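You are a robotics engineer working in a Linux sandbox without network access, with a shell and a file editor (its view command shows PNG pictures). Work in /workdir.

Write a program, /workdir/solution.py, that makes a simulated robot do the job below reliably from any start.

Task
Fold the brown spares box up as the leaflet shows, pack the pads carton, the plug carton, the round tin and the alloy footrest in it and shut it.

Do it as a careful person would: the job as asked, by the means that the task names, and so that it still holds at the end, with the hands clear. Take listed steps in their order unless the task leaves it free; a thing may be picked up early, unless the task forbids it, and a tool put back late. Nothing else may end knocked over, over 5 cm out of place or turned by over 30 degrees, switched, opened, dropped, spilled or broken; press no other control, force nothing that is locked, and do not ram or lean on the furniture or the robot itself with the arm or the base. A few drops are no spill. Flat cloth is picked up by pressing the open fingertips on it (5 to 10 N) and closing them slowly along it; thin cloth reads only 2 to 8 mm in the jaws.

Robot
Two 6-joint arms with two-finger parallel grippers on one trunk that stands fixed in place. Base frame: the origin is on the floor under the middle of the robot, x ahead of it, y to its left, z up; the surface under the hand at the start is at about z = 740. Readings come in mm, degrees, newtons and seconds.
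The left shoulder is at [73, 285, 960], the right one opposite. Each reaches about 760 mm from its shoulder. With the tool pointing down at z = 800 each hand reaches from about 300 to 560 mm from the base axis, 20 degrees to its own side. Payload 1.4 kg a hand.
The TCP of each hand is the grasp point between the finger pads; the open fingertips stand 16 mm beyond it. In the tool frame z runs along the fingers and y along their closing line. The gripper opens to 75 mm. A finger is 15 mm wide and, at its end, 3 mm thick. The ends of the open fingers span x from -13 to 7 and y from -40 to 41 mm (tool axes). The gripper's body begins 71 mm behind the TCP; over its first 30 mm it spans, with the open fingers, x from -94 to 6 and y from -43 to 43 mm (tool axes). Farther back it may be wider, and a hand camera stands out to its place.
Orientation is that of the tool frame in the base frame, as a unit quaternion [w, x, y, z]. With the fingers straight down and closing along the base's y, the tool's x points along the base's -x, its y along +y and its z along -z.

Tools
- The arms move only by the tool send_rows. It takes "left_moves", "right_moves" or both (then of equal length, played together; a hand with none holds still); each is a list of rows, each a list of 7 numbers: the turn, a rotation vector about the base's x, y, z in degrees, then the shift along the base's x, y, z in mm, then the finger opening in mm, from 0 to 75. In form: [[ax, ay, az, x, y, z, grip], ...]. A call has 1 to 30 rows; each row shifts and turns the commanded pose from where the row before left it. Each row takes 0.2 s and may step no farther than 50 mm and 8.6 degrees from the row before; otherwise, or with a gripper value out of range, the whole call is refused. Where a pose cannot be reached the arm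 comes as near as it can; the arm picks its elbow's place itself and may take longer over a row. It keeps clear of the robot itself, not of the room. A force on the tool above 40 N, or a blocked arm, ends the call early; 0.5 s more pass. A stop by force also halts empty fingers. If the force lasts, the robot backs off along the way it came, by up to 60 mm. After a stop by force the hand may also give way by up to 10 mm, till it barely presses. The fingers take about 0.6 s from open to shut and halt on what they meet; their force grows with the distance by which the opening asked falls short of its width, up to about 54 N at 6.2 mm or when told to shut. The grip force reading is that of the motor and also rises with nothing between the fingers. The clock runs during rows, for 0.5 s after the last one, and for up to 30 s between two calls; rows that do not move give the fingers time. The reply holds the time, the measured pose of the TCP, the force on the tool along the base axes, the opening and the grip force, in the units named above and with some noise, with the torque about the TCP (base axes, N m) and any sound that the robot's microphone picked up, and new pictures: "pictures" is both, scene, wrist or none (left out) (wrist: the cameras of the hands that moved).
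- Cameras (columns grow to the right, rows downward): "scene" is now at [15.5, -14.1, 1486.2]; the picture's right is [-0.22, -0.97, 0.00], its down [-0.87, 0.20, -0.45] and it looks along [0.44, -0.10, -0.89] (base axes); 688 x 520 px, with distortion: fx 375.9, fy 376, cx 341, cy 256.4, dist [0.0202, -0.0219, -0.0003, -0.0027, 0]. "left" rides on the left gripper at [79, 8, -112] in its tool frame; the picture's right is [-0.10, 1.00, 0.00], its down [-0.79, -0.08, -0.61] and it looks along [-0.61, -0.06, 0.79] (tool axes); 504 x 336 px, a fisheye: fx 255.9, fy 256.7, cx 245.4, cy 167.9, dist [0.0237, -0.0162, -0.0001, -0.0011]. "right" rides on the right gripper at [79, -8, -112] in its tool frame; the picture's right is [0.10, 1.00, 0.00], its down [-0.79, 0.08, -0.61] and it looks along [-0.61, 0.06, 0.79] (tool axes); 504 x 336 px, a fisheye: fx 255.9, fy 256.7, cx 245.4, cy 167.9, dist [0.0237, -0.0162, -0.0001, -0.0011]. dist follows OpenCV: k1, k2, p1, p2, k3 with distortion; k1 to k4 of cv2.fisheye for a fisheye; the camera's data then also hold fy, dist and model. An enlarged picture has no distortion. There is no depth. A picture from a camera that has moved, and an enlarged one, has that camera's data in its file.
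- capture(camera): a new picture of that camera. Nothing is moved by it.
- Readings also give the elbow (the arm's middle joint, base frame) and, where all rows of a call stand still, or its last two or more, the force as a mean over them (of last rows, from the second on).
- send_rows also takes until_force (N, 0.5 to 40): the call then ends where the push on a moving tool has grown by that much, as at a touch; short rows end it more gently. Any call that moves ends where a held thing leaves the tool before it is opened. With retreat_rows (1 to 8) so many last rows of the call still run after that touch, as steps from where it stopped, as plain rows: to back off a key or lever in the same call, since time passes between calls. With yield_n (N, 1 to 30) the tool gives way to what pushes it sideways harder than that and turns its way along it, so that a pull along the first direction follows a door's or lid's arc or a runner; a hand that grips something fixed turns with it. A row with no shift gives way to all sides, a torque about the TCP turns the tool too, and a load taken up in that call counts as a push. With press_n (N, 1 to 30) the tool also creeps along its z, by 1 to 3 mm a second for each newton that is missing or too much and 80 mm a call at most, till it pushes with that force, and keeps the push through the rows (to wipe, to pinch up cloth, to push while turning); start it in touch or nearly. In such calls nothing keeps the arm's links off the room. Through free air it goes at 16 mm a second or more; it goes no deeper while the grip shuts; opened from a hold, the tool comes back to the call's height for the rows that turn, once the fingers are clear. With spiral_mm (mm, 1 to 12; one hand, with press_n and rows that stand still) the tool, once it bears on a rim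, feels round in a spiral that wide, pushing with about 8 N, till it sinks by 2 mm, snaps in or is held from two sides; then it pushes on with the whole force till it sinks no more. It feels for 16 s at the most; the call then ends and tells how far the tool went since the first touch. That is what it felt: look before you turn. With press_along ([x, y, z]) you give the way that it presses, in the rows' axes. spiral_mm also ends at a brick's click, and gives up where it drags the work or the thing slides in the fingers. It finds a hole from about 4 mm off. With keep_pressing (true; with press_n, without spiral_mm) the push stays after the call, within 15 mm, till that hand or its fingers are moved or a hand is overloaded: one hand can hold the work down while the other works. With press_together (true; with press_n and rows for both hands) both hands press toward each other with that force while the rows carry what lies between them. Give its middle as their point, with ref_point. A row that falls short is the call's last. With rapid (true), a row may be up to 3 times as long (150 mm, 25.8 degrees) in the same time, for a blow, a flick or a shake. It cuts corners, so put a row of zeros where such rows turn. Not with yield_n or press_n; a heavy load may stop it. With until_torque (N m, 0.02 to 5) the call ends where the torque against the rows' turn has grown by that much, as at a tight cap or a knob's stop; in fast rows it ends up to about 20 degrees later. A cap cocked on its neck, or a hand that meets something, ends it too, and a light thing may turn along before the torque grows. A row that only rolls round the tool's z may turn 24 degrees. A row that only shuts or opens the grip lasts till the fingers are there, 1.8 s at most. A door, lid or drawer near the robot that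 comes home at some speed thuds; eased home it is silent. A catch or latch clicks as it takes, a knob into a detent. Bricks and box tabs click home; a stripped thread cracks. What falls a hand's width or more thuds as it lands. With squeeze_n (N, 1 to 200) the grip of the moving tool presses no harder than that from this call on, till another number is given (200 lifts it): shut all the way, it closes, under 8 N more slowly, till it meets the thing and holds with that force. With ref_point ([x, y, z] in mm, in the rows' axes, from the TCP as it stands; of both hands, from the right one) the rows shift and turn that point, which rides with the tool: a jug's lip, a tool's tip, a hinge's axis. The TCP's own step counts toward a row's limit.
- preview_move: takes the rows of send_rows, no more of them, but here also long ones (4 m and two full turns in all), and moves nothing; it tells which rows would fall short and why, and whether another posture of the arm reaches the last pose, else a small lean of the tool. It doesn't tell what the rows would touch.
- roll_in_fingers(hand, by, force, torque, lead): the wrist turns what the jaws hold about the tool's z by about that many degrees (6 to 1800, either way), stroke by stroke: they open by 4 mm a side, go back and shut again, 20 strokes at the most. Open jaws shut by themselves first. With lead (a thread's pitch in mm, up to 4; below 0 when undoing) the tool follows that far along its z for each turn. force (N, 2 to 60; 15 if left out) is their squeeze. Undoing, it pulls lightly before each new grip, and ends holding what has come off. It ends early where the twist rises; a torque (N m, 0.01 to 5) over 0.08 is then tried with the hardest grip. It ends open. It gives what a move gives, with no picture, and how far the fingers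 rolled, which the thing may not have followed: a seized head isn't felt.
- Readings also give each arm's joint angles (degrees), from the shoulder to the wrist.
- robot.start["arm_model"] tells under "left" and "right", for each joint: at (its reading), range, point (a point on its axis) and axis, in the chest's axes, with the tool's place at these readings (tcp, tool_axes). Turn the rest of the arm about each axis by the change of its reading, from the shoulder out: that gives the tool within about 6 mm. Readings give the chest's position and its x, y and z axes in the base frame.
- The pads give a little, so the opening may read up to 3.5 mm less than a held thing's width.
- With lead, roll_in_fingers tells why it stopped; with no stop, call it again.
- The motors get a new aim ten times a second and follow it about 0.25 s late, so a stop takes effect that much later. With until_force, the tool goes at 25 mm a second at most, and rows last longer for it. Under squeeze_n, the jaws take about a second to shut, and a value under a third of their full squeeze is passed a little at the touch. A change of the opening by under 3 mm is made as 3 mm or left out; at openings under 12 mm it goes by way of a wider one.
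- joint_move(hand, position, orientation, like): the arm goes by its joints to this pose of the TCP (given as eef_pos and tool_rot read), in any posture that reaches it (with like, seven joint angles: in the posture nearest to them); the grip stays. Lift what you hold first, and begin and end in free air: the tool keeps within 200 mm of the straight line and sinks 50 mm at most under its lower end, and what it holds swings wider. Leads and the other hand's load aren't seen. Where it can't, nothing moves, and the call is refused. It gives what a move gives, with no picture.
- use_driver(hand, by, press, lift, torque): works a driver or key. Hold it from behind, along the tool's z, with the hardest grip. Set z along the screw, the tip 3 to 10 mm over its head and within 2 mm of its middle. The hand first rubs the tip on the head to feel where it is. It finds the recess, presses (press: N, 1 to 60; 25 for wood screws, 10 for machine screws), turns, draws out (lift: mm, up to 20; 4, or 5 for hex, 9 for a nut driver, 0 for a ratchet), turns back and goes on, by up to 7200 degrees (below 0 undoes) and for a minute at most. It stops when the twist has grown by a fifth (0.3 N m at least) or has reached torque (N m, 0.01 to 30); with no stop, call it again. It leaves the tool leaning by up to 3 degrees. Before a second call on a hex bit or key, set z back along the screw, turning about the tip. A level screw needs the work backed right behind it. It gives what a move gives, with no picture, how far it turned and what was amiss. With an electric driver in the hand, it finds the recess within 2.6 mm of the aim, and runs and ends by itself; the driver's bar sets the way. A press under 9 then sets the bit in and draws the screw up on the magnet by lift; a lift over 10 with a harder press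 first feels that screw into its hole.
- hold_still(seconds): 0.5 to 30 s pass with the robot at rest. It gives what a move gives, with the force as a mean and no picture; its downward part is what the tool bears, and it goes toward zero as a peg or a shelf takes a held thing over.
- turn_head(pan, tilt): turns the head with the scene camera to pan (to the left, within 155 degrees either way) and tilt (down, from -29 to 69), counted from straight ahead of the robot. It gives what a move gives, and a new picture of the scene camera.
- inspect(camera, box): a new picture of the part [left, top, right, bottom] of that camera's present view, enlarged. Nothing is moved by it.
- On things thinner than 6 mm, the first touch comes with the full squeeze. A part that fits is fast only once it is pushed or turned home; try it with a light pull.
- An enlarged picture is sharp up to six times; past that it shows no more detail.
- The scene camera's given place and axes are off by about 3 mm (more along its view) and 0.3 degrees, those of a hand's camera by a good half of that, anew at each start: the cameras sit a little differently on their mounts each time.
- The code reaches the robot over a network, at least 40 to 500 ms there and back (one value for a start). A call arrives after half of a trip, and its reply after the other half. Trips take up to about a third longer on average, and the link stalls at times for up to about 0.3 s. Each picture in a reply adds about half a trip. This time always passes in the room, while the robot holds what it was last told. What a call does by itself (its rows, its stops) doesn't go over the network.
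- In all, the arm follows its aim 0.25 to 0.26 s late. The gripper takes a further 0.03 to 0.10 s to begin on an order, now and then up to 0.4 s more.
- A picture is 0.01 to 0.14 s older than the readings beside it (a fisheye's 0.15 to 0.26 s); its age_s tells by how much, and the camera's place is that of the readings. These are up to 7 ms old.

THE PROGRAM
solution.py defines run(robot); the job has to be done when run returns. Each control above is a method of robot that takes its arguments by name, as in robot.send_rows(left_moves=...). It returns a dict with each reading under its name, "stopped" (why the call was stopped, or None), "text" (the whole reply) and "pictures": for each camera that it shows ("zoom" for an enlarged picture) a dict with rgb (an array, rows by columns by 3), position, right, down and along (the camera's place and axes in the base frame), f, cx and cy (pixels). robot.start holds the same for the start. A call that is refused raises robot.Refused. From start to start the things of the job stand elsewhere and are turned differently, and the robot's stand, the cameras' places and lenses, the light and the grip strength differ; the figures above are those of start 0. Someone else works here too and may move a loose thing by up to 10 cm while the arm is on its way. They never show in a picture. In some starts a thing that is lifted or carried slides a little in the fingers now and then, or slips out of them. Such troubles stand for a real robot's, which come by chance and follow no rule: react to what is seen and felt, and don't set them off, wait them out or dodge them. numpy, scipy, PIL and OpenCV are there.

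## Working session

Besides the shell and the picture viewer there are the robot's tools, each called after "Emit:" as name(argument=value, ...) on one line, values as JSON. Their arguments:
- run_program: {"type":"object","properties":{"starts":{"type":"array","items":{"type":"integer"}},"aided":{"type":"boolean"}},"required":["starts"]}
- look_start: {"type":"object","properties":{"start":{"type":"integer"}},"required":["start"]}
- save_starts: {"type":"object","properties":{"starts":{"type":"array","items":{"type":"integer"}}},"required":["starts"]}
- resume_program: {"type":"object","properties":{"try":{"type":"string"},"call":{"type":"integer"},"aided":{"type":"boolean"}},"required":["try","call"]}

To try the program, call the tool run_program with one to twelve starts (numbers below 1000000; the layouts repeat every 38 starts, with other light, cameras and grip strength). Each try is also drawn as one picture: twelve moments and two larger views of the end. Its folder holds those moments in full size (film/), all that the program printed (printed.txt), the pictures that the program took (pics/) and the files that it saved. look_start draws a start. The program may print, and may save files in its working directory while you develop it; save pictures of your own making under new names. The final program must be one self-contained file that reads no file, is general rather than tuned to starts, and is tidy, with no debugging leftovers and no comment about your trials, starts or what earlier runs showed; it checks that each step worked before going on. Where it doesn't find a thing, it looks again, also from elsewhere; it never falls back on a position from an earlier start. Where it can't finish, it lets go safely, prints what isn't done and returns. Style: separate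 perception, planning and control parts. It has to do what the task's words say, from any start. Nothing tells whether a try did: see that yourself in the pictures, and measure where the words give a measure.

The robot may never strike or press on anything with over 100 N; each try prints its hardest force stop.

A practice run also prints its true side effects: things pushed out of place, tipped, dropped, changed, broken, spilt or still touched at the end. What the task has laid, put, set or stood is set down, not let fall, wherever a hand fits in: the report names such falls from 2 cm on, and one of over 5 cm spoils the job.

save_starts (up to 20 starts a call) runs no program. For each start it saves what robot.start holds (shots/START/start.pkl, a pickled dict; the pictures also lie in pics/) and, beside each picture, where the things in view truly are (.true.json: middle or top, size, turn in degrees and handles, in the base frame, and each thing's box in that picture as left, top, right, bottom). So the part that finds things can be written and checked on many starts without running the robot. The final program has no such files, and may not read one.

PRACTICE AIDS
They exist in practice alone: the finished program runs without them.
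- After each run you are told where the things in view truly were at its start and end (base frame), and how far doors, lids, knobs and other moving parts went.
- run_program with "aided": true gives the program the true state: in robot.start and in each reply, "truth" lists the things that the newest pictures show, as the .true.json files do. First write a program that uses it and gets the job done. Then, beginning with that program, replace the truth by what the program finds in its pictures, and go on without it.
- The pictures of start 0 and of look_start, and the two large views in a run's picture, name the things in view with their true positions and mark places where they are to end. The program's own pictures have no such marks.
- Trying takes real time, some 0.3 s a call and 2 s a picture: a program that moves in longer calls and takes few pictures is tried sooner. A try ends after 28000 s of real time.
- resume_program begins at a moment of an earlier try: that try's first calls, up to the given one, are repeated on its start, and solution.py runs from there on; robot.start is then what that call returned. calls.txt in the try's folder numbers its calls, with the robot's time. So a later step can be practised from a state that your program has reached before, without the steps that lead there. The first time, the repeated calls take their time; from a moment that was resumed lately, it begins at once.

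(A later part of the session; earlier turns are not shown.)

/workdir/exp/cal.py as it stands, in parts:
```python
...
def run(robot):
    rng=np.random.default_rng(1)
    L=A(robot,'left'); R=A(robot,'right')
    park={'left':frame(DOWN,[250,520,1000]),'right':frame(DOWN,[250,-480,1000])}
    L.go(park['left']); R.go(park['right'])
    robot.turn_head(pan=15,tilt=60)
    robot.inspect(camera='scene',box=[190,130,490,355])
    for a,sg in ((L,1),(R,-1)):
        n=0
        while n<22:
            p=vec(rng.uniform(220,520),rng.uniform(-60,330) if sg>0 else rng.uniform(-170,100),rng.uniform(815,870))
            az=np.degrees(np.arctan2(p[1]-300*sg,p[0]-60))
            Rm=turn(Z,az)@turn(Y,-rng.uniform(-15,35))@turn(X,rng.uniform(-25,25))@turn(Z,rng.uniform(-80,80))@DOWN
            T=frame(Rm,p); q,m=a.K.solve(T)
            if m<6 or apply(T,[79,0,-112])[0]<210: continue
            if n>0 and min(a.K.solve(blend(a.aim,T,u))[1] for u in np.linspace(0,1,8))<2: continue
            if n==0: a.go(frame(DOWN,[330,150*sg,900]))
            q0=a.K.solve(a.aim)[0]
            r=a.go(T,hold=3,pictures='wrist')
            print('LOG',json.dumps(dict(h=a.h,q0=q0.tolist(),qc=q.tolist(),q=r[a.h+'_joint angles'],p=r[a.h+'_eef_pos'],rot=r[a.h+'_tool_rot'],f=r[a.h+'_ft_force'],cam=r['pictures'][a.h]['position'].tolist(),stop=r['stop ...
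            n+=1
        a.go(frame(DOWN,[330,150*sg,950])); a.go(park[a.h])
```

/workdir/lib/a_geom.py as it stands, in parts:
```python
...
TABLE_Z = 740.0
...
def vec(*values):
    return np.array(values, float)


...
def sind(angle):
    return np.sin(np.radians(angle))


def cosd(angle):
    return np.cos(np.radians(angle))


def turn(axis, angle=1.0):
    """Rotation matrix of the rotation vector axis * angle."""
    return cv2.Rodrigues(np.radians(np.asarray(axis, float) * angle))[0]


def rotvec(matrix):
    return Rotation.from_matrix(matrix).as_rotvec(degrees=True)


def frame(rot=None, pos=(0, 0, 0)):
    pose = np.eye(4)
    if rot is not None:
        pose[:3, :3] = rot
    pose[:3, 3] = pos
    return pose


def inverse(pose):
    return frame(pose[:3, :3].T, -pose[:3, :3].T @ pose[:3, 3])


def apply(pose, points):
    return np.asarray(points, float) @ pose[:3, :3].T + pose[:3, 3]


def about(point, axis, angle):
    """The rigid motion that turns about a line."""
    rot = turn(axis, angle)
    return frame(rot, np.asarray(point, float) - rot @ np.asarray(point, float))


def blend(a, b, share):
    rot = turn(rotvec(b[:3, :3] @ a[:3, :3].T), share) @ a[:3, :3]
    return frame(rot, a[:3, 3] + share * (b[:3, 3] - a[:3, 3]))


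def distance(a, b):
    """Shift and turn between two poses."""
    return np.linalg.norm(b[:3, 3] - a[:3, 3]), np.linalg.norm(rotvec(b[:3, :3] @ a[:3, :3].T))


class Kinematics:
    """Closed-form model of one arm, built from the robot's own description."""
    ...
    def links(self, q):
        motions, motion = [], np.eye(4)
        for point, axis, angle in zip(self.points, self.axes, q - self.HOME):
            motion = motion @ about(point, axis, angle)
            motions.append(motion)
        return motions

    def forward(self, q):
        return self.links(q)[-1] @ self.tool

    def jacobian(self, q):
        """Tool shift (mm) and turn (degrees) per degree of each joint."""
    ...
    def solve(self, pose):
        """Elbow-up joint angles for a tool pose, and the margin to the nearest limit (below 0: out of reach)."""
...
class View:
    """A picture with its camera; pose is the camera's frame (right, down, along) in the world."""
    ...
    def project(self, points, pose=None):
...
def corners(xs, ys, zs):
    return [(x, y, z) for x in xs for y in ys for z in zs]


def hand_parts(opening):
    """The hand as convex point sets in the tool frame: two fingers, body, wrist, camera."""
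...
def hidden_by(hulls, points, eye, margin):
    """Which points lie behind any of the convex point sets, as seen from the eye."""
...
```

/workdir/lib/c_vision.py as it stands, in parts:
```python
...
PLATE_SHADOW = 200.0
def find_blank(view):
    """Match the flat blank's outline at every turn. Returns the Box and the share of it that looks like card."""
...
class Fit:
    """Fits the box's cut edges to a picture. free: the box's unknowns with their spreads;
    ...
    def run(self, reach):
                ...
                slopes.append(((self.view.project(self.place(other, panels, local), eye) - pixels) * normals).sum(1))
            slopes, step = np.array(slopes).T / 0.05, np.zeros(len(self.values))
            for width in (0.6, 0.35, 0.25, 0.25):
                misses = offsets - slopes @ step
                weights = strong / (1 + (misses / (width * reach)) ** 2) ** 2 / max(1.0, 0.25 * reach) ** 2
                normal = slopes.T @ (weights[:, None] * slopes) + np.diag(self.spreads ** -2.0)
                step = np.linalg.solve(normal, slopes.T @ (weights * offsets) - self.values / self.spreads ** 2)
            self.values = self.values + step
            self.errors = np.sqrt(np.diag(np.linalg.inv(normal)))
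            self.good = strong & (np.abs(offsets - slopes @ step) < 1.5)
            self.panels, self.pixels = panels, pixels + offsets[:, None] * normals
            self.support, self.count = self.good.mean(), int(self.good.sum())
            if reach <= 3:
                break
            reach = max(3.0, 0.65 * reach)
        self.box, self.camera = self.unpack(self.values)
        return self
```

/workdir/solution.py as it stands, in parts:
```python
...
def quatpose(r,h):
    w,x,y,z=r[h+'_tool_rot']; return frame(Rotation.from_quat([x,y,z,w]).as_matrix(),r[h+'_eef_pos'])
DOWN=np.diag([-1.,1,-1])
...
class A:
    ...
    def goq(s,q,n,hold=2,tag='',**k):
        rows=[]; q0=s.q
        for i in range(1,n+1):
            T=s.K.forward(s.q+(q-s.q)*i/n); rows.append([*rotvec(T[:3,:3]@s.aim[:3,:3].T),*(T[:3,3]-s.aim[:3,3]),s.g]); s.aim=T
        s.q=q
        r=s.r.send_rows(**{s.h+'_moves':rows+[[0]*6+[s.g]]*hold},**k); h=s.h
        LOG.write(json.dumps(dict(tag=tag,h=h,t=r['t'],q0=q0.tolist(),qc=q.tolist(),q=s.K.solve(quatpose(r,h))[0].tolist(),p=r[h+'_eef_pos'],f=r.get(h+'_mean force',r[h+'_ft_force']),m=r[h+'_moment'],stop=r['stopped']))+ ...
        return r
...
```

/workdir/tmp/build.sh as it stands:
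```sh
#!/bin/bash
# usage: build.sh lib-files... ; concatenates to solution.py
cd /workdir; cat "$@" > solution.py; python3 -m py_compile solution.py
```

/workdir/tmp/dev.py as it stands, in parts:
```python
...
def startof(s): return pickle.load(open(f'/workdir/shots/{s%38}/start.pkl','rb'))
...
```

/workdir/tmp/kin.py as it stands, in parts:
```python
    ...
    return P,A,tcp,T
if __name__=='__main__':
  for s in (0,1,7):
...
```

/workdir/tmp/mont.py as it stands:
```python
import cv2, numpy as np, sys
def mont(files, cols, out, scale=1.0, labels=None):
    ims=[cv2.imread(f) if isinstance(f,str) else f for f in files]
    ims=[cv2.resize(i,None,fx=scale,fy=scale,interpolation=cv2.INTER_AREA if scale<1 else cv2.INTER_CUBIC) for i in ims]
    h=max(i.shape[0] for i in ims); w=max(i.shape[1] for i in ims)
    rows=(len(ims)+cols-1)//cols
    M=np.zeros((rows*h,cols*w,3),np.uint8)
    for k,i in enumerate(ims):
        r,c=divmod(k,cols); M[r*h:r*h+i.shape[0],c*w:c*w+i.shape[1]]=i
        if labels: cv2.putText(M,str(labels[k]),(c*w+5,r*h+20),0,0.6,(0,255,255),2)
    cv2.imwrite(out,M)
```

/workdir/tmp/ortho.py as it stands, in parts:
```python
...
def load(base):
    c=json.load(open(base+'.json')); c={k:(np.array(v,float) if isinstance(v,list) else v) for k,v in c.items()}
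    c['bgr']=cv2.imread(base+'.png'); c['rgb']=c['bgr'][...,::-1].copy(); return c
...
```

Emit:
run_program(starts=[31], aided=true)

```text
start 31: the program ran to its end; ended at 151 s after 88 calls; force stops 0; side effects: none; picture: runs/007_start31/film.png
truly, at the start (base frame, mm): brown spares box middle [432.0, 77.0, 741.0], turned -3.0 degrees; pads carton middle [396.0, -259.0, 750.0], turned 18.0 degrees; brown spares box inside top [432.0, 79.0, 743.0], turned -3.0 degrees; plug carton middle [460.0, -370.0, 750.0], turned -86.0 degrees; round tin middle [233.0, -145.0, 750.0], turned 157.0 degrees; alloy footrest middle [436.0, -174.0, 750.0], turned -15.0 degrees; brown spares box left side middle [314.0, 84.0, 741.0], turned to 0.0 degrees (shut 90.0, open 0.0); brown spares box left front ear middle [308.0, -29.0, 741.0], turned to -0.0 degrees (shut 90.0, open 0.0); brown spares box left back ear middle [320.0, 196.0, 741.0], turned to 0.0 degrees (shut 90.0, open 0.0); brown spares box front wall middle [426.0, -36.0, 741.0], turned to -0.0 degrees (shut 90.0, open 0.0); brown spares box wall top middle [424.0, -66.0, 741.0], turned to -0.0 degrees (shut 90.0, open 0.0); brown spares box inner wall middle [423.0, -95.0, 741.0], turned to -0.0 degrees (shut 90.0, open 0.0); brown spares box back wall middle [438.0, 191.0, 741.0], turned to -0.0 degrees (shut 90.0, open 0.0); brown spares box left lid wing middle [336.0, 308.0, 741.0], turned to 0.0 degrees (shut 90.0, open 0.0); brown spares box right side middle [550.0, 71.0, 741.0], turned to 0.0 degrees (shut 90.0, open 0.0); brown spares box right front ear middle [544.0, -41.0, 741.0], turned to -0.0 degrees (shut 90.0, open 0.0)
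truly, at the end (base frame, mm): brown spares box middle [430.0, 77.0, 741.0], turned -3.0 degrees; pads carton middle [396.0, -259.0, 750.0], turned 18.0 degrees; brown spares box inside top [431.0, 79.0, 743.0], turned -3.0 degrees; plug carton middle [460.0, -370.0, 750.0], turned -86.0 degrees; round tin middle [233.0, -145.0, 750.0], turned 157.0 degrees; alloy footrest middle [436.0, -174.0, 750.0], turned -15.0 degrees; brown spares box left lid wing middle [336.0, 308.0, 742.0], turned to 0.0 degrees (shut 90.0, open 0.0); brown spares box lid flap middle [449.0, 402.0, 741.0], turned to 0.0 degrees (shut 90.0, open 0.0); brown spares box lid middle [443.0, 298.0, 741.0], turned to -0.0 degrees (shut 90.0, open 0.0); brown spares box left back ear middle [319.0, 197.0, 742.0], turned to 0.0 degrees (shut 90.0, open 0.0)
truly, parts that move: brown spares box left side turns from 90 (shut) to 0 (open) degrees: 0 at the start, 0 to 0 on the way, 0 at the end; brown spares box left front ear turns from 90 (shut) to 0 (open) degrees: -0 at the start, -0 to -0 on the way, 0 at the end; brown spares box left back ear turns from 90 (shut) to 0 (open) degrees: 0 at the start, 0 to 0 on the way, 0 at the end; brown spares box front wall turns from 90 (shut) to 0 (open) degrees: -0 at the start, -0 to -0 on the way, 0 at the end; brown spares box wall top turns from 90 (shut) to 0 (open) degrees: -0 at the start, -0 to -0 on the way, -0 at the end; brown spares box inner wall turns from 90 (shut) to 0 (open) degrees: -0 at the start, -0 to -0 on the way, -0 at the end; brown spares box back wall turns from 90 (shut) to 0 (open) degrees: -0 at the start, -0 to -0 on the way, 0 at the end; brown spares box left lid wing turns from 90 (shut) to 0 (open) degrees: 0 at the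 start, 0 to 0 on the way, 0 at the end
```

```bash
cd /workdir; ls runs/007_start31; cat > tmp/an3.py <<'E'
import sys; sys.path.insert(0,'/workdir/tmp')
from dev import *
np.set_printoptions(linewidth=200,suppress=True,precision=2)
d=startof(31)
L=[json.loads(l) for l in open('/workdir/runs/007_start31/log.txt')]
for h in ('left','right'):
    K=Kinematics(d['arm_model'][h],vec(*d['chest position']))
    A=[];B=[];pq=None
    for l in L:
        if l['h']!=h: continue
        q=np.array(l['q']); J=K.jacobian(q); tau=np.degrees(J[:3].T@l['f'])/1000+J[3:].T@l['m']
        lag=q-l['qc']; A.append(lag); B.append(tau)
        if h=='left' and l['tag'] and (l['tag']=='press' or len(A)<15): print(l['tag'],np.sign(np.array(l['qc'])-l['q0']).astype(int),'lag',lag,'dq',q-pq,'tau',tau, (l['p'],l['f']) if l['tag']=='press' else '')
        pq=q
    A=np.array(A);B=np.array(B)
    print([np.polyfit(A[:,j],B[:,j],1).round(3) for j in range(6)], [np.corrcoef(A[:,j],B[:,j])[0,1].round(2) for j in range(6)])
    F=np.array([(np.array(l['q'])-l['qc'])*np.sign(np.array(l['qc'])-l['q0']) for l in L if l['h']==h and l['tag']=='fr']); print(F.mean(0),F.std(0))
E
python3 tmp/an3.py
```

```text
calls.txt
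film
film.png
log.txt
pics
printed.txt
solution.py
fr [-1  1  1  1 -1 -1] lag [ 0.28 -0.55 -0.7  -0.27  0.49  0.59] dq [-2.36  2.44  4.19  2.72 -3.02 -2.38] tau [ 0.32 -0.54 -0.53 -0.11 -0.22  0.11] 
fr [ 1 -1 -1 -1  1  1] lag [-0.44  0.91  0.57  0.87 -0.7  -1.02] dq [ 2.28 -2.54 -2.73 -2.86  2.81  2.4 ] tau [-0.4   0.82  0.79  0.15  0.25 -0.16] 
fr [ 1  1 -1 -1  1 -1] lag [-0.29 -0.77  0.97  0.74 -0.6   0.67] dq [ 3.15  2.32 -3.6  -4.13  4.11 -2.32] tau [-0.32  0.68  2.18  1.48  0.06 -0.11] 
fr [-1 -1  1  1 -1  1] lag [ 0.28  0.94 -0.58 -0.63  0.54 -0.49] dq [-2.42 -2.3   2.45  2.63 -2.86  2.84] tau [ 0.36 -0.36 -1.81 -1.38 -0.08  0.1 ] 
creep [ 1  1 -1 -1  1 -1] lag [ 0.09  0.36 -0.1  -0.35  0.23 -0.3 ] dq [ 0.01 -0.07  0.08 -0.02 -0.01 -0.11] tau [ 0.05  0.29  0.28  0.    0.04 -0.01] 
creep [ 1  1 -1 -1  1 -1] lag [-0.1  -0.11  0.27 -0.04 -0.07  0.01] dq [ 0.01  0.03 -0.03  0.    0.    0.01] tau [ 0.11  0.22  0.68  0.4  -0.09  0.03] 
creep [ 1  1 -1 -1  1 -1] lag [-0.18 -0.59  0.62  0.29 -0.37  0.2 ] dq [ 0.12  0.02 -0.05  0.03  0.   -0.11] tau [ 0.28  0.42  1.26  0.83 -0.22  0.  ] 
creep [ 1  1 -1 -1  1 -1] lag [-0.18 -0.59  0.58  0.61 -0.54  0.58] dq [ 0.2   0.5  -0.44  0.02  0.13  0.08] tau [-0.33  0.37  1.76  1.26  0.09 -0.15] 
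creep [ 1  1 -1 -1  1 -1] lag [-0.38 -0.63  0.7   0.93 -0.73  0.64] dq [-0.    0.46 -0.27  0.02  0.11 -0.23] tau [-0.42  0.66  2.17  1.47  0.1  -0.1 ] 
creep [ 1  1 -1 -1  1 -1] lag [-0.39 -0.85  1.2   0.57 -0.57  0.83] dq [ 0.19  0.28  0.1  -0.65  0.45 -0.12] tau [-0.17  0.9   2.32  1.42 -0.01 -0.08] 
creep [ 1  1 -1 -1  1 -1] lag [-0.36 -0.48  0.77  0.87 -0.8   0.66] dq [ 0.23  0.87 -0.83  0.    0.07 -0.47] tau [-0.8   0.69  2.14  1.46  0.35 -0.14] 
creep [ 1  1 -1 -1  1 -1] lag [-0.25 -0.83  0.89  0.78 -0.62  0.82] dq [ 0.31  0.15 -0.28 -0.4   0.49 -0.14] tau [-0.58  0.47  1.83  1.27  0.2  -0.1 ] 
press [ 0  1  1 -1  0  0] lag [-0.27 -1.23 -0.64  0.94  0.49  0.65] dq [ 0.07  0.19  1.52 -4.41  0.02 -0.07] tau [-0.42 -1.08 -0.65 -0.03  0.15  0.04] ([405.1, 60.0, 785.8], [0.62, 0.55, 2.83])
press [ 0  1  1 -1  0  0] lag [-0.26 -1.01 -0.75  1.16  0.36  0.57] dq [ 0.01  1.49  0.35 -1.51 -0.13 -0.08] tau [-0.33 -1.12 -0.71 -0.07  0.12  0.07] ([404.4, 60.0, 774.6], [0.61, 0.24, 2.85])
press [ 0  1  1 -1  0  0] lag [-0.25 -1.15 -0.72  1.05  0.45  0.57] dq [ 0.01  0.79  0.3  -1.3   0.08  0.  ] tau [-0.3  -1.18 -0.74 -0.08  0.14  0.  ] ([405.2, 59.6, 768.4], [0.66, 0.29, 2.96])
press [ 0  1  1 -1  0  0] lag [-0.21 -1.17 -0.51  0.87  0.46  0.61] dq [ 0.04  0.78  0.41 -1.19  0.01  0.04] tau [-0.11 -1.15 -0.65 -0.01  0.05  0.08] ([404.7, 59.6, 761.8], [0.15, -0.05, 3.04])
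press [ 0  1  1 -1  0  0] lag [-0.19 -1.45 -0.52  1.15  0.46  0.63] dq [ 0.02  0.55  0.16 -0.71  0.01  0.02] tau [-0.16 -1.55 -0.87 -0.06  0.03  0.01] ([404.6, 59.5, 757.6], [0.28, 0.22, 3.96])
press [ 0  1  1 -1  0  0] lag [-0.18 -2.24 -0.67  2.09  0.47  0.64] dq [ 0.01  0.05 -0.01 -0.04  0.    0.01] tau [-0.13 -2.28 -0.52  0.54  0.    0.07] ([404.6, 59.4, 757.3], [-1.97, 1.51, 7.2])
press [ 0  1  1 -1  0  0] lag [-0.21 -2.98 -0.81  2.98  0.46  0.6 ] dq [-0.03  0.11 -0.04 -0.07 -0.01 -0.03] tau [-0.28 -3.29 -0.57  0.86  0.13  0.05] ([404.9, 59.5, 756.7], [-3.3, 2.83, 10.54])
press [ 0  1  1 -1  0  0] lag [-0.15 -3.79 -0.94  3.94  0.56  0.51] dq [ 0.06  0.07 -0.05  0.01  0.11 -0.09] tau [-0.2  -4.4  -0.66  1.23  0.09  0.02] ([404.9, 59.4, 756.4], [-4.86, 3.77, 14.26])
press [ 0 -1 -1  1  0  0] lag [-0.16 -2.93 -0.9   3.03  0.56  0.5 ] dq [-0.01 -0.01 -0.03  0.05 -0.   -0.01] tau [-0.18 -3.9  -0.68  0.92  0.05  0.02] ([405.0, 59.4, 756.6], [-4.23, 3.32, 12.2])
press [ 0 -1 -1  1  0  0] lag [-0.16 -2.11 -0.8   2.12  0.56  0.5 ] dq [ 0.   -0.04 -0.01  0.05  0.    0.  ] tau [-0.35 -3.34 -0.89  0.49  0.12  0.02] ([405.0, 59.4, 756.9], [-2.57, 2.63, 9.75])
press [ 0 -1 -1  1  0  0] lag [-0.19 -1.21 -0.83  1.36  0.5   0.37] dq [-0.03  0.05 -0.17  0.22 -0.06 -0.13] tau [-0.35 -2.19 -0.61  0.31  0.12  0.03] ([405.1, 59.5, 757.1], [-1.47, 1.88, 6.36])
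press [ 0 -1 -1  1  0  0] lag [-0.13 -0.48 -0.58  0.37  0.51  0.43] dq [ 0.06 -0.09  0.08  0.01  0.02  0.06] tau [-0.29 -1.38 -0.31  0.23  0.07 -0.  ] ([404.6, 59.3, 757.4], [-1.09, 1.54, 4.07])
press [ 0 -1 -1  1  0  0] lag [-0.23  1.12 -0.07 -1.4   0.37  0.39] dq [-0.1  -0.13  0.03  0.43 -0.14 -0.05] tau [-0.14  0.52 -0.12 -0.37  0.04  0.03] ([403.5, 60.5, 758.0], [1.17, -0.51, -2.21])
press [ 0 -1 -1  1  0  0] lag [-0.27  1.32  0.5  -0.57  0.39  0.39] dq [-0.05 -2.87 -0.76  5.22  0.02  0.  ] tau [-0.23  1.29  0.66 -0.08  0.11  0.03] ([397.6, 65.1, 779.1], [0.35, 0.28, -3.62])
[array([ 0.9 , -0.01]), array([ 0.6 , -0.25]), array([1.79, 0.03]), array([ 0.48, -0.15]), array([0.04, 0.02]), array([-0.01,  0.01])] [np.float64(0.77), np.float64(0.61), np.float64(0.85), np.float64(0.45), np.float64(0.18), np.float64(-0.05)]
[-0.31 -1.14 -0.79 -0.54 -0.55 -0.67] [0.1  0.38 0.21 0.23 0.1  0.16]
[array([ 0.85, -0.06]), array([ 0.86, -0.32]), array([ 2.21, -0.23]), array([-0.19,  0.05]), array([-0.1 ,  0.04]), array([ 0.15, -0.01])] [np.float64(0.87), np.float64(0.76), np.float64(0.88), np.float64(-0.18), np.float64(-0.29), np.float64(0.57)]
[-0.37 -1.15 -0.71 -0.83 -0.53 -0.58] [0.06 0.37 0.27 0.14 0.13 0.09]
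```

```bash
cd /workdir; cat > tmp/an3.py <<'E'
import sys; sys.path.insert(0,'/workdir/tmp')
from dev import *
np.set_printoptions(linewidth=200,suppress=True,precision=2)
d=startof(31)
L=[json.loads(l) for l in open('/workdir/runs/007_start31/log.txt')]
for h in ('left','right'):
    K=Kinematics(d['arm_model'][h],vec(*d['chest position']))
    A=[];B=[];M=[];MM=[]
    for l in L:
        if l['h']!=h: continue
        q=np.array(l['q']); J=K.jacobian(q); J[:3]=np.degrees(J[:3])/1000
        G=np.linalg.inv(J.T); lag=np.radians(q-l['qc'])
        A.append(np.c_[G[:3]*lag,G[:3]]); B.append(l['f']); M.append(np.c_[G[3:]*lag,G[3:]]); MM.append(l['m'])
    A=np.concatenate(A);B=np.concatenate(B)
    k=np.linalg.lstsq(A,B,rcond=1e-5)[0]; print(k,(A@k-B).std(),B.std())
    m=np.concatenate(M)@k; print(np.polyfit(m,np.concatenate(MM),1),np.corrcoef(m,np.concatenate(MM))[0,1])
D=pickle.load(open('/workdir/tmp/cal.pkl','rb'))
for s in (31,35):
  for h in ('left','right'):
    K=Kinematics(startof(s)['arm_model'][h],vec(*d['chest position']))
    A=[];B=[]
    for l in D:
        if l['h']!=h or l['s']!=s: continue
        q=l['q']; J=K.jacobian(q); J[:3]=np.degrees(J[:3])/1000
        G=np.linalg.inv(J.T); lag=np.radians(q-l['qc'])
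        A.append(np.c_[G[:3]*lag,G[:3]]); B.append(l['f'])
    A=np.concatenate(A);B=np.concatenate(B)
    k=np.linalg.lstsq(A,B,rcond=1e-5)[0]; print(k,(A@k-B).std(),B.std())
    lag=np.array([l['q']-l['qc'] for l in D if l['h']==h and l['s']==s]); print('   lag pct',np.percentile(lag,15,axis=0),np.percentile(lag,85,axis=0))
E
python3 tmp/an3.py; tail -3 runs/007_start31/calls.txt
```

```text
[35.33 58.22 35.74 14.87 59.07  0.7   6.57  2.72  2.79  2.78 -1.76 -6.62] 1.054493683719021 3.743654594713287
[-0.  0.] -0.1568682511267478
[ 48.41  41.91  55.18   8.79 -16.68  -0.19  -7.35  -3.68  -3.7   -3.5    2.55   7.24] 1.5642700998899188 3.4084844738391
[-0.   -0.02] -0.012533215771720023
[ 28.36  51.02  22.55 -10.37   9.44  -0.22   0.08  -0.39   0.37   0.08   0.12   0.01] 1.884805331734361 3.882551441165539
   lag pct [-0.46 -0.9  -1.18 -0.64 -0.97 -0.78] [0.17 1.58 0.28 1.25 0.39 0.53]
[64.87 53.09 23.39  2.13  0.49 14.51  0.01  0.28  0.05  0.21  0.25 -0.33] 1.6017128957259168 4.177669219815379
   lag pct [-0.18 -1.38 -0.41 -1.21 -0.52 -0.52] [0.48 1.27 1.57 0.57 0.85 0.74]
[31.26 52.45 16.02  6.49 -8.67  2.35  0.53 -0.56 -0.19 -0.53 -0.02 -0.33] 1.7715677773716083 4.27275843530437
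   lag pct [-0.72 -1.16 -1.06 -0.22 -0.88 -0.94] [0.11 1.44 0.91 1.15 0.69 0.14]
[ 58.62  49.22  28.17  10.1  -11.7    2.13  -0.51  -0.11  -0.45  -0.19   0.03   0.43] 1.4304994318071433 4.026037843370756
   lag pct [-0.14 -1.35 -0.35 -0.98 -0.68 -0.56] [0.37 1.13 1.4  0.32 0.86 0.75]
86 143.5 s send_rows
87 147.0 s send_rows
88 151.0 s send_rows
```

```bash
cd /workdir; cat > tmp/an3.py <<'E'
import sys; sys.path.insert(0,'/workdir/tmp')
from dev import *
from scipy.optimize import least_squares
np.set_printoptions(linewidth=200,suppress=True,precision=2)
d=startof(31)
L=[json.loads(l) for l in open('/workdir/runs/007_start31/log.txt')]
for h in ('left','right'):
    K=Kinematics(d['arm_model'][h],vec(*d['chest position']))
    S=[l for l in L if l['h']==h]
    for l in S:
        J=K.jacobian(np.array(l['q'])); J[:3]=np.degrees(J[:3])/1000; l['J']=J
    def res(p,both=True):
        r=[]
        for l in S:
            tau=p[:6]*np.radians(np.array(l['q'])-l['qc'])+p[6:12]
            A=l['J'].T; W=np.diag([1,1,1,p[13],p[13],p[13]])
            w=np.linalg.solve(A.T@W@A+np.diag([1e-5]*3+[abs(p[12])]*3),A.T@W@tau)
            r.append(np.r_[w[:3]-l['f'],15*(w[3:]-l['m'])])
        return np.array(r)
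    o=least_squares(lambda p:res(p).ravel(),[80,80,80,10,10,10,0,0,0,0,0,0,.1,1])
    print(o.x,res(o.x).std(0))
E
python3 tmp/an3.py
```

```text
[     41.38      46.83      48.81      25.44       7.18       3.21      -0.06      -0.2        0.05      -0.14       0.01       0.01      -7.6  -124934.99] [3.32 2.44 1.11 1.01 1.35 0.49]
[     36.94      68.61     107.76      -6.12       2.98       6.06       0.04      -0.18      -0.43      -0.01      -0.         0.01      -8.87 -392544.55] [3.12 2.47 1.26 1.09 1.26 0.44]
```

```bash
cd /workdir; cat > tmp/an3.py <<'E'
import sys; sys.path.insert(0,'/workdir/tmp')
from dev import *
np.set_printoptions(linewidth=200,suppress=True,precision=2)
d=startof(31)
L=[json.loads(l) for l in open('/workdir/runs/007_start31/log.txt')]
for h in ('left','right'):
    K=Kinematics(d['arm_model'][h],vec(*d['chest position']))
    S=[l for l in L if l['h']==h and l['tag']=='press']
    for a,b in ((S[5],S[7]),(S[10],S[7])):
        q=np.array(b['q']); J=K.jacobian(q); R=K.forward(q)[:3,:3]
        Jt=np.degrees(J[:3])/1000+np.cross(J[3:].T,R@vec(3,0,16)/1000).T
        dl=(q-b['qc'])-(np.array(a['q'])-a['qc'])
        F=np.linalg.solve(Jt[:,:3].T,80*np.radians(dl[:3])); print(h,'dl',dl,'F',F,'read',np.array(b['f'])-a['f'],'kp',(Jt.T@F)/np.radians(dl), np.array(b['p'])-a['p'])
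E
python3 tmp/an3.py
```

```text
left dl [ 0.03 -1.55 -0.27  1.85  0.1  -0.13] F [-2.37  1.54  6.92] read [-2.89  2.26  7.06] kp [80.   80.   80.   17.41 -4.33  4.88] [ 0.3  0.  -0.9]
left dl [ 0.04 -2.57 -0.11  2.58  0.06  0.14] F [-5.26  3.52 12.4 ] read [-3.39  1.89  7.9 ] kp [ 80.    80.    80.    29.78  -5.56 -11.16] [-0.2 -0.1 -0.7]
right dl [-0.07 -1.28 -0.2   1.48 -0.02 -0.07] F [-1.84 -2.23  4.98] read [-4.23 -3.9   3.88] kp [  80.     80.     80.     23.69 -120.94   38.26] [ 0.5 -0.4 -1. ]
right dl [-0.02 -1.97 -0.26  2.23 -0.   -0.02] F [-3.19 -3.42  7.76] read [-3.16 -2.48  4.63] kp [  80.     80.     80.     25.69 -215.98  240.12] [ 0.  -0.2 -1.3]
```

```bash
cd /workdir; cat > lib/d_control.py <<'E'


# ======================================================================
# Control: the two arms
# ======================================================================

STIFFNESS = vec(80, 80, 80, 22, 15, 15)
FRICTION_LAG = vec(0.33, 1.1, 0.8, 0.7, 0.55, 0.55)


class Failure(Exception):
    """A step cannot be done or did not work."""


class PoseError:
    """Learns how the true tool pose differs from the one read: joint offsets, sag, play, and the seat of base and hand."""

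    SPREADS = np.r_[[1.5] * 6, 0.01, 0.08, 0.12, 0.25, 0.4, 0.2, [0.05] * 6, [2.5] * 3, [0.25] * 3, [6.0] * 3,
                    0.4, 0.6, 0.3]
    TYPICAL = np.r_[[0.0] * 6, 0, 0.03, 0.1, 0.35, 0.4, 0, -0.14, -0.03, 0, 0, -0.13, -0.1, [0.0] * 9, 0, -1.1, 0]
    MASSES = ((1, 1, vec(0, 0, 132), 1.5), (2, 2, vec(122, 0, 55), 1.0), (3, 3, vec(50, 0, 20), 0.5),
              (4, 4, vec(0, 0, -40), 0.4), (5, 4, vec(80, 0, -50), 0.7))

    def __init__(self, kin):
        self.kin = kin
        self.mean, self.cov = self.TYPICAL.copy(), np.diag(self.SPREADS ** 2)

    def gravity(self, q):
        motions, torques = self.kin.links(q), np.zeros(6)
        for link, origin, offset, mass in self.MASSES:
            centre = apply(motions[link], self.kin.points[origin] + offset)
            for j in range(link + 1):
                axis, arm = motions[j][:3, :3] @ self.kin.axes[j], centre - apply(motions[j], self.kin.points[j])
                torques[j] += (axis[1] * arm[0] - axis[0] * arm[1]) * 9.81e-3 * mass
        return torques

    def basis(self, q, heading):
        jac, tool = self.kin.jacobian(q), self.kin.forward(q)
        swing = np.radians(np.cross(np.eye(3), tool[:3, 3] - self.kin.base)).T
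        return np.c_[jac, jac * self.gravity(q), jac * heading, np.kron(np.eye(2), tool[:3, :3]),
                     np.block([[np.eye(3), swing], [np.zeros((3, 3)), np.eye(3)]])]

    def true_pose(self, q, heading):
        """The joints' share of the error is applied exactly, the seats' share to first order."""
        m = self.mean
        tool = self.kin.forward(q + m[:6] + m[6:12] * self.gravity(q) + m[12:18] * heading)
        return frame(pos=m[24:27]) @ about(self.kin.base, m[27:30], 1.0) @ tool @ frame(turn(m[21:24]), m[18:21])

    def spreads(self, q):
        basis = self.basis(q, np.zeros(6))
        variance = np.diag(basis @ self.cov @ basis.T)
        return np.sqrt(variance[:3].max()) + 1.0, np.sqrt(variance[3:].max()) + 0.3

    def learn(self, q, heading, seen, cov):
        expected, basis = self.true_pose(q, heading), self.basis(q, heading)
        miss = np.r_[seen[:3, 3] - expected[:3, 3], rotvec(seen[:3, :3] @ expected[:3, :3].T)]
        noise = cov + np.diag([0.6 ** 2] * 3 + [0.12 ** 2] * 3)
        gain = self.cov @ basis.T @ np.linalg.inv(basis @ self.cov @ basis.T + noise)
        self.mean = self.mean + gain @ miss
        self.cov = self.cov - gain @ basis @ self.cov
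        return miss


def read_pose(reply, name):
    w, x, y, z = reply[name + "_tool_rot"]
    return frame(Rotation.from_quat([x, y, z, w]).as_matrix(), reply[name + "_eef_pos"])


class Arm:
    """One arm's state: what it was told (aim), what it is meant to reach (goal) and where it truly is (pose)."""

    def __init__(self, name, start):
        self.name, self.side = name, 1 if name == "left" else -1
        self.kin = Kinematics(start["arm_model"][name], vec(*start["chest position"]))
        self.error = PoseError(self.kin)
        self.mount = inverse(read_pose(start, name)) @ View(start["pictures"][name]).given
        self.heading = np.zeros(6)
        self.q = self.kin.solve(read_pose(start, name))[0]
        self.read(start)
        self.grip = self.opening
        self.forget_aim()

    def read(self, reply):
        q = self.kin.solve(read_pose(reply, self.name))[0]
        self.heading = np.clip(self.heading + (q - self.q) / 0.4, -1, 1)
        self.q, self.opening = q, reply[self.name + "_opening"]
        self.force = vec(*reply[self.name + "_ft_force"])

    def forget_aim(self):
        """After a stop the robot holds the pose that it has reached."""
        self.aim, self.goal_q, self.goal = self.kin.forward(self.q), self.q, self.pose
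        self.lead, self.trim, self.push = np.zeros(6), np.zeros(6), np.zeros(3)

    @property
    def pose(self):
        return self.error.true_pose(self.q, self.heading)

    def joints_for(self, pose):
        """The readings at which the tool truly has this pose."""
        wanted = pose
        for _ in range(3):
            q, margin = self.kin.solve(wanted)
            wanted = pose @ inverse(self.error.true_pose(q, np.zeros(6))) @ self.kin.forward(q)
        return self.kin.solve(wanted)

    def margin(self, pose):
        return self.joints_for(pose)[1]

    def give(self, q, push):
        """By how many degrees the joints yield while the fingertips push with this force."""
        jac, reach = self.kin.jacobian(q), self.kin.forward(q)[:3, :3] @ (Z * 16)
        torque = np.degrees(jac[:3].T @ push) / 1000 + jac[3:].T @ np.cross(reach, push) / 1000
        return np.degrees(torque / STIFFNESS)

    def rows_to(self, q, grip, push):
        """Rows to the next joint goal, led ahead by the friction's lag and by the yield under the push."""
        self.lead = np.clip(self.lead + (q - self.goal_q) / 0.15, -1, 1)
        self.goal_q, self.grip, self.push = q, grip, push
        command = q + FRICTION_LAG * self.lead + self.trim + self.give(q, push)
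        aim = self.kin.forward(np.clip(command, *self.kin.limits.T))
        row = np.r_[rotvec(aim[:3, :3] @ self.aim[:3, :3].T), aim[:3, 3] - self.aim[:3, 3]]
        self.aim = aim
        return row


class Step:
    """A waypoint: true tool pose, finger opening (None: unchanged) and the force that the fingertips push with."""

    def __init__(self, pose, grip=None, push=(0, 0, 0)):
        self.pose, self.grip, self.push = pose, grip, vec(*push)


class Rig:
    """Sends paths to the robot and keeps both arms' state."""

    def __init__(self, robot):
        self.robot = robot
        self.left, self.right = Arm("left", robot.start), Arm("right", robot.start)
        self.arms = (self.left, self.right)
        self.reply = robot.start

    def other(self, arm):
        return self.right if arm is self.left else self.left

    def take(self, reply):
        self.reply = reply
        for arm in self.arms:
            if arm.name + "_eef_pos" in reply:
                arm.read(reply)
        return reply

    def rows(self, arm, steps, speed):
        """Straight legs between the waypoints, at speed mm a second."""
        rows = []
        for step in steps:
            start, push, grip = arm.goal, arm.push, arm.grip if step.grip is None else step.grip
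            shift, angle = distance(start, step.pose)
            count = int(np.ceil(max(shift / (0.2 * speed), angle / min(7.0, 0.08 * speed),
                                    np.linalg.norm(step.push - push) / 4, 0.5)))
            for n in range(1, count + 1):
                q, margin = arm.joints_for(blend(start, step.pose, n / count))
                if margin < -1:
                    raise Failure("the %s arm cannot reach %s" % (arm.name, np.round(step.pose[:3, 3])))
                rows += self.split(arm.rows_to(q, grip, push + (step.push - push) * n / count), grip)
            arm.goal = step.pose
        return rows

    @staticmethod
    def split(row, grip):
        count = int(max(np.linalg.norm(row[:3]) / 8.5, np.linalg.norm(row[3:]) / 49.0)) + 1
        return [[*map(float, row / count), float(grip)]] * count

    def send(self, plans, **options):
        """plans: the rows of each arm that moves. Returns why the robot stopped early, or None."""
        length = max(len(rows) for rows in plans.values())
        calls = int(np.ceil(length / 30))
        for part in np.array_split(np.arange(length), calls):
            moves = {arm.name + "_moves": [rows[n] if n < len(rows) else [0.0] * 6 + [float(arm.grip)] for n in part]
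                     for arm, rows in plans.items()}
            reply = self.take(self.robot.send_rows(**moves, **options))
            if reply["stopped"]:
                for arm in plans:
                    arm.forget_aim()
                return reply["stopped"]
        return None

    def move(self, arm, *steps, speed=150.0, **options):
        steps = [s if isinstance(s, Step) else Step(s) for s in steps]
        return self.send({arm: self.rows(arm, steps, speed)}, **options)

    def move_both(self, paths, speed=150.0, **options):
        return self.send({arm: self.rows(arm, [s if isinstance(s, Step) else Step(s) for s in steps], speed)
                          for arm, steps in paths.items()}, **options)

    def settle(self, *arms, within=1.2, tries=3):
        """In free air: nudge the joints that friction has left short of their goal."""
        for _ in range(tries):
            plans = {}
            for arm in arms:
                if np.linalg.norm(arm.pose[:3, 3] - arm.goal[:3, 3]) > within:
                    arm.goal_q = arm.joints_for(arm.goal)[0]
                    short = arm.goal_q - arm.q
                    onward = np.sign(short) == np.sign(arm.lead)
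                    worth = np.abs(short) > 0.06
                    arm.trim = np.clip(arm.trim + np.where(onward, short, 0.5 * short) * worth, -1.2, 1.2)
                    arm.lead = np.where(worth, np.sign(short), arm.lead)
                    plans[arm] = self.split(arm.rows_to(arm.goal_q, arm.grip, arm.push), arm.grip)
            if not plans:
                break
            self.send(plans)
        for arm in arms:
            arm.trim = 0.5 * arm.trim
E
python3 - <<'E'
import re
p='/workdir/lib/c_vision.py'; s=open(p).read()
s=s.replace("""            self.errors = np.sqrt(np.diag(np.linalg.inv(normal)))
""","""            self.cov = np.linalg.inv(normal)
            self.errors = np.sqrt(np.diag(self.cov))
""")
open(p,'w').write(s)
E
cat > lib/e_eyes.py <<'E'


# ======================================================================
# Looking: the cameras, tied to one world frame
# ======================================================================

DOWN = np.diag([-1.0, 1.0, -1.0])


class Eyes:
    """Takes pictures. The world frame is the scene camera's, levelled on the flat blank."""

    def __init__(self, rig):
        self.rig, self.robot = rig, rig.robot
        self.level = np.eye(4)
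        self.overview = View(rig.robot.start["pictures"]["scene"])

    def scene(self, reply=None):
        reply = reply or self.robot.capture(camera="scene")
        self.overview = View(reply["pictures"]["scene"])
        self.overview.pose = self.level @ self.overview.given
        return self.overview

    def zoom(self, points, margin=8):
        """An enlarged scene picture that holds the points."""
        self.overview.pose = self.level @ self.overview.given
        pixels = self.overview.project(points)
        low = np.maximum(pixels.min(0) - margin, 0)
        high = np.minimum(pixels.max(0) + margin, self.overview.size - 1)
        view = View(self.robot.inspect(camera="scene", box=[int(v) for v in (*low, *high)])["pictures"]["zoom"])
        view.pose = self.level @ view.given
        return view

    def wrist(self, arm):
        view = View(self.robot.capture(camera=arm.name)["pictures"][arm.name])
        view.pose = arm.pose @ arm.mount
        return view

    def robot_hulls(self, viewer=None):
        """Convex point sets that cover both arms, without the camera that is looking."""
        hulls = []
        for arm in self.rig.arms:
            parts = hand_parts(arm.opening)
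            hulls += [apply(arm.pose, part) for part in (parts[:3] if arm is viewer else parts)]
            if arm is not viewer:
                hulls += arm_parts(arm.kin, arm.q)
        return hulls

    def blocker(self, viewer=None, margin=4.0):
        hulls = self.robot_hulls(viewer)
        fixed = None if viewer is None else (viewer.pose @ viewer.mount)[:3, 3]

        def blocked(points, eye):
            if fixed is not None:
                return hidden_by(hulls, points + fixed - eye, fixed, margin)
            return hidden_by(hulls, points, eye, margin) | (points[:, 0] < PLATE_SHADOW)
        return blocked

    def level_on(self, box):
        """Take the flat blank as the measure of the bench's height and tilt. Returns the Box."""
        view = self.zoom(box_points(box))
        fit = Fit(view, box, dict(x=10, y=10, yaw=3, z=5, roll=0.3, pitch=0.3), blocked=self.blocker()).run(18)
        if fit.support < 0.7:
            raise Failure("the flat blank is not seen clearly")
        eye, centre = view.pose[:3, 3], fit.box.pose[:3, 3]
        x, y, _ = centre + (centre - eye) * (TABLE_Z - centre[2]) / (centre[2] - eye[2])
        flat = Box(x, y, fit.box["yaw"])
        self.level = flat.pose @ inverse(fit.box.pose) @ self.level
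        return flat

    def calibrate(self, arm, box):
        """Learn the arm's pose error from one wrist picture of the box. Returns whether the picture served."""
        view = self.wrist(arm)
        shift, angle = arm.error.spreads(arm.q)
        fit = Fit(view, box, camera=(2 * shift, 2 * angle), blocked=self.blocker(arm), pivot=arm.pose[:3, 3])
        fit.run(min(30.0, 4 + 1.2 * shift + 6 * angle))
        if fit.support < 0.75 or fit.count < 60:
            return False
        self.miss = arm.error.learn(arm.q, arm.heading, fit.camera @ inverse(arm.mount), fit.cov)
        arm.goal = arm.error.true_pose(arm.goal_q, np.zeros(6))
        return True


def box_points(box, names=PANELS):
    frames = box.frames()
    return np.concatenate([apply(frames[n], np.c_[PANELS[n].outline, np.zeros(len(PANELS[n].outline))]) for n in names])
E
cat >> lib/a_geom.py <<'E'


def arm_parts(kin, q):
    """Upper arm, forearm and wrist motors as convex point sets in the world."""
    motions, p = kin.links(q), kin.points
    parts = ((1, p[1], corners((-38, 38), (-42, 42), (-30, 300))),
             (2, p[2], corners((-35,), (-42, 42), (-35, 95)) + corners((280,), (-38, 38), (25, 95))),
             (3, p[3], corners((-35, 105), (-38, 38), (-35, 90))))
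    return [apply(motions[link], origin + np.array(points, float)) for link, origin, points in parts]
E
cat > exp/common.py <<'E'


# ---------------------------------------------------------------- development helpers
import json, time
np.set_printoptions(linewidth=220, suppress=True, precision=1)
LOGF = open('log.txt', 'w')
SHORT = {'left side':'near','right side':'far','left front ear':'near_front','right front ear':'far_front','left back ear':'near_back','right back ear':'far_back','front wall':'front','wall top':'top','inner wall':'inner','back wall':'back','lid':'lid','lid flap':'flap','left lid wing':'near_wing','right lid wing':'far_wing'}
def log(*a):
    LOGF.write(' '.join(str(x) for x in a) + '\n'); LOGF.flush()
def truth_of(reply):
    t = reply.get('truth') or []
    if isinstance(t, dict): t = t.get('things', [])
    out = {}
    for x in t:
        n = x['name']
        if n == 'brown spares box': out['box'] = (*x['centre'], x['yaw'], x['tilt'])
        elif n[17:] in SHORT and abs(x['now']) > 0.9: out[SHORT[n[17:]]] = x['now']
    return out
def tell(rig, tag, arm=None, box=None):
    s = f"[{rig.reply.get('t')}] {tag}"
    if arm is not None:
        ref = inverse(box.pose) if box is not None else np.eye(4)
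        tip = apply(ref @ arm.pose, (0, 0, 16))
        s += f" {arm.name[0]} tip {tip} off {tip - apply(ref @ arm.goal, (0, 0, 16))} F {arm.force} open {arm.opening}"
    log(s, truth_of(rig.reply), rig.reply.get('stopped') or '')
def hand(yaw, lean=(0, 0), tip=None, at=(0, 0, 16)):
    """lean: (direction that the fingers point towards, angle from straight down)"""
    rot = turn(vec(sind(lean[0]), -cosd(lean[0]), 0), lean[1]) @ turn(Z, yaw) @ DOWN
    return frame(rot, vec(*tip) - rot @ vec(*at))
PARK = {'left': frame(DOWN, [250, 520, 1000]), 'right': frame(DOWN, [250, -480, 1000])}
def begin(robot):
    rig = Rig(robot); eyes = Eyes(rig)
    rig.move_both({a: [PARK[a.name]] for a in rig.arms}, speed=220)
    view = eyes.scene(rig.take(robot.turn_head(pan=12, tilt=62)))
    box, share = find_blank(view)
    box = eyes.level_on(box); log('box', box['x'], box['y'], box['yaw'])
    return rig, eyes, box
def calibrate(rig, eyes, box):
    B = box.pose
    looks = {'left': [(-20, (0, 15), (20, 120, 110)), (-80, (-90, 30), (-20, 20, 80)), (30, (0, 10), (-40, 200, 80)), (-90, (0, 25), (-120, 60, 70))],
             'right': [(40, (40, 20), (-30, -80, 110)), (90, (0, 30), (-120, 0, 70)), (90, (90, 35), (0, -60, 80)), (0, (60, 25), (-40, -140, 80))]}
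    for a in rig.arms:
        for yaw, lean, tip in looks[a.name]:
            rig.move(a, B @ hand(yaw, lean, tip), speed=200)
            ok = eyes.calibrate(a, box); log('cal', a.name, ok, getattr(eyes, 'miss', None))
        rig.move(a, B @ hand(-60 * a.side, (0, 0), (-100, 60 + 200 * a.side, 170)), speed=200)
E
cat > exp/e1.py <<'E'
def run(robot):
    rig, eyes, box = begin(robot)
    calibrate(rig, eyes, box)
    L, R = rig.arms; B = box.pose
    variant = int(robot.start['pictures']['scene']['f'] * 10) % 1
    # hold
    H = lambda z: B @ hand(-80, (-90, 25), (10, 110, z), at=(6, 0, 16))
    rig.move(L, Step(H(25), 60)); rig.move(L, Step(H(3)), Step(H(2), push=(0, 0, -15)), speed=50); tell(rig, 'hold', L, box)
    for alpha, Fh in ((10, 5), (30, 5)):
        # lower finger = the one on the -x side (outside); tool y -> -x for yaw 90
        P = lambda x, z, al=alpha: B @ hand(90, (0, al), (x, -30, z), at=(1.5, 37.5, 16))
        rig.move(R, Step(P(-156, 60), 75), P(-156, 12)); rig.settle(R); tell(rig, 'above', R, box)
        f = lambda a, b: B[:3, :3] @ vec(a, 0, b)
        rig.move(R, Step(P(-154, 0.5), push=f(0, -3)), speed=30); tell(rig, 'down', R, box)
        rig.move(R, Step(P(-144, 0.5), push=f(2, -3)), Step(P(-144, 0.5), push=f(Fh + 2, -2)), speed=30); tell(rig, 'in', R, box)
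        eyes.zoom(apply(B, [(-200, -110, 0), (-60, 60, 60)]))
        for th in (6, 14, 25, 40, 60):
            rig.move(R, Step(P(-91.5 - 53 * cosd(th), 1.4 + 53 * sind(th)), push=f(Fh * cosd(th) + 1.5 * sind(th), -Fh * sind(th) + 1.5 * cosd(th))), speed=40); tell(rig, f'arc {th}', R, box)
            if th in (14, 60): rig.take(robot.capture(camera='scene')); tell(rig, 'pic')
        rig.move(R, P(-160, 70)); rig.take(robot.capture(camera='scene')); tell(rig, 'released', L, box)
        if truth_of(rig.reply).get('near', 0) > 5: break
E
tmp/build.sh lib/[a-e]_*.py exp/common.py exp/e1.py
cat > tmp/fake.py <<'E'
"""dry run of solution.py against an ideal robot that shows a drawn flat blank: catches plain bugs and reach failures"""
import sys,pickle,os,numpy as np,cv2
sys.path.insert(0,'/workdir/tmp')
os.makedirs('/tmp/dry',exist_ok=True); os.chdir('/tmp/dry')
S={}; exec(compile(open('/workdir/solution.py').read(),'solution.py','exec'),S)
import json
from scipy.spatial.transform import Rotation
class Fake:
    class Refused(Exception): pass
    def __init__(s,n,box=None):
        s.start=pickle.load(open(f'/workdir/shots/{n}/start.pkl','rb'))
        T=[t for t in json.load(open(f'/workdir/shots/{n}/pics/000_scene.true.json'))['things'] if t['name']=='brown spares box'][0]
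        s.box=box or S['Box'](*T['centre'][:2],T['yaw']); s.t=0; s.calls=0; s.pics=0
        s.pose={h:S['read_pose'](s.start,h) for h in ('left','right')}; s.open={h:75. for h in s.pose}
        s.mount={h:S['inverse'](s.pose[h])@S['View'](s.start['pictures'][h]).given for h in s.pose}
        s.scene=dict(s.start['pictures']['scene'])
    def reply(s,**pics):
        r=dict(t=round(s.t,1),stopped=None,text='',pictures=pics); s.calls+=1; s.pics+=len(pics)
        for h,T in s.pose.items():
            x,y,z,w=Rotation.from_matrix(T[:3,:3]).as_quat()
            r.update({h+'_eef_pos':T[:3,3].tolist(),h+'_tool_rot':[w,x,y,z],h+'_opening':s.open[h],h+'_ft_force':[0,0,0],h+'_finger_force':0})
        return r
    def render(s,c):
        c=dict(c); c['rgb']=np.full(c['rgb'].shape,60,np.uint8); v=S['View'](c); fr=s.box.frames()
        for n,p in S['PANELS'].items():
            o=p.outline; pts=np.concatenate([np.linspace(a,b,8) for a,b in zip(o,np.roll(o,-1,0))])
            uv=v.project(S['apply'](fr[n],np.c_[pts,np.full(len(pts),2.8)]))
            cv2.fillPoly(c['rgb'],[np.round(np.clip(uv,-4e3,4e3)*8).astype(np.int32)],(170,135,95),cv2.LINE_8,3)
        return c
    def cam(s,camera):
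        if camera=='scene': return s.scene
        T=s.pose[camera]@s.mount[camera]
        return dict(s.start['pictures'][camera],position=T[:3,3],right=T[:3,0],down=T[:3,1],along=T[:3,2])
    def capture(s,camera): s.t+=.5; return s.reply(**{camera:s.render(s.cam(camera))})
    def turn_head(s,pan,tilt):
        R=S['turn'](S['Z'],pan)@S['turn'](S['Y'],tilt); s.scene.update(right=-R[:,1],down=-R[:,2],along=R[:,0]); return s.capture('scene')
    def inspect(s,camera,box):
        c=dict(s.cam(camera)); k=min(688/(box[2]-box[0]),516/(box[3]-box[1])); s.t+=.5
        c.update(f=c['f']*k,cx=344-k*((box[0]+box[2])/2-c['cx']),cy=258-k*((box[1]+box[3])/2-c['cy']),rgb=np.zeros((516,688,3)))
        for x in ('fy','dist','model'): c.pop(x)
        return s.reply(zoom=s.render(c))
    def send_rows(s,left_moves=None,right_moves=None,**k):
        for h,rows in (('left',left_moves),('right',right_moves)):
            if not rows: continue
            assert len(rows)<=30; n=len(rows)
            for r in rows:
                assert np.linalg.norm(r[:3])<=8.6 and np.linalg.norm(r[3:6])<=50 and 0<=r[6]<=75,r
                s.pose[h]=S['frame'](S['turn'](r[:3])@s.pose[h][:3,:3],s.pose[h][:3,3]+r[3:6]); s.open[h]=r[6]
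        s.t+=.2*n+.8; return s.reply()
    def hold_still(s,seconds): s.t+=seconds; return s.reply()
if __name__=='__main__':
    f=Fake(int(sys.argv[1])); S['FRICTION_LAG'][:]=0
    S['run'](f); print('dry run ended: t',round(f.t),'calls',f.calls,'pics',f.pics)
E
python3 tmp/fake.py 31 && head -12 /tmp/dry/log.txt
```

```text
Traceback (most recent call last):
  File "/workdir/tmp/fake.py", line 53, in <module>
    S['run'](f); print('dry run ended: t',round(f.t),'calls',f.calls,'pics',f.pics)
    ~~~~~~~~^^^
  File "solution.py", line 854, in run
    rig, eyes, box = begin(robot)
                     ~~~~~^^^^^^^
  File "solution.py", line 839, in begin
    rig.move_both({a: [PARK[a.name]] for a in rig.arms}, speed=220)
    ~~~~~~~~~~~~~^^^^^^^^^^^^^^^^^^^^^^^^^^^^^^^^^^^^^^^^^^^^^^^^^^
  File "solution.py", line 700, in move_both
    return self.send({arm: self.rows(arm, [s if isinstance(s, Step) else Step(s) for s in steps], speed)
           ~~~~~~~~~^^^^^^^^^^^^^^^^^^^^^^^^^^^^^^^^^^^^^^^^^^^^^^^^^^^^^^^^^^^^^^^^^^^^^^^^^^^^^^^^^^^^
                      for arm, steps in paths.items()}, **options)
                      ^^^^^^^^^^^^^^^^^^^^^^^^^^^^^^^^^^^^^^^^^^^^
  File "solution.py", line 688, in send
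    reply = self.take(self.robot.send_rows(**moves, **options))
                      ~~~~~~~~~~~~~~~~~~~~^^^^^^^^^^^^^^^^^^^^
  File "/workdir/tmp/fake.py", line 47, in send_rows
    assert np.linalg.norm(r[:3])<=8.6 and np.linalg.norm(r[3:6])<=50 and 0<=r[6]<=75,r
           ^^^^^^^^^^^^^^^^^^^^^^^^^^^^^^^^^^^^^^^^^^^^^^^^^^^^^^^^^^^^^^^^^^^^^^^^^
AssertionError: [0.08457323543108858, 0.02465806955732871, 0.07266648942397468, -1.046368150974331, 42.983225761280664, 4.003108027740268, 75.1]
```

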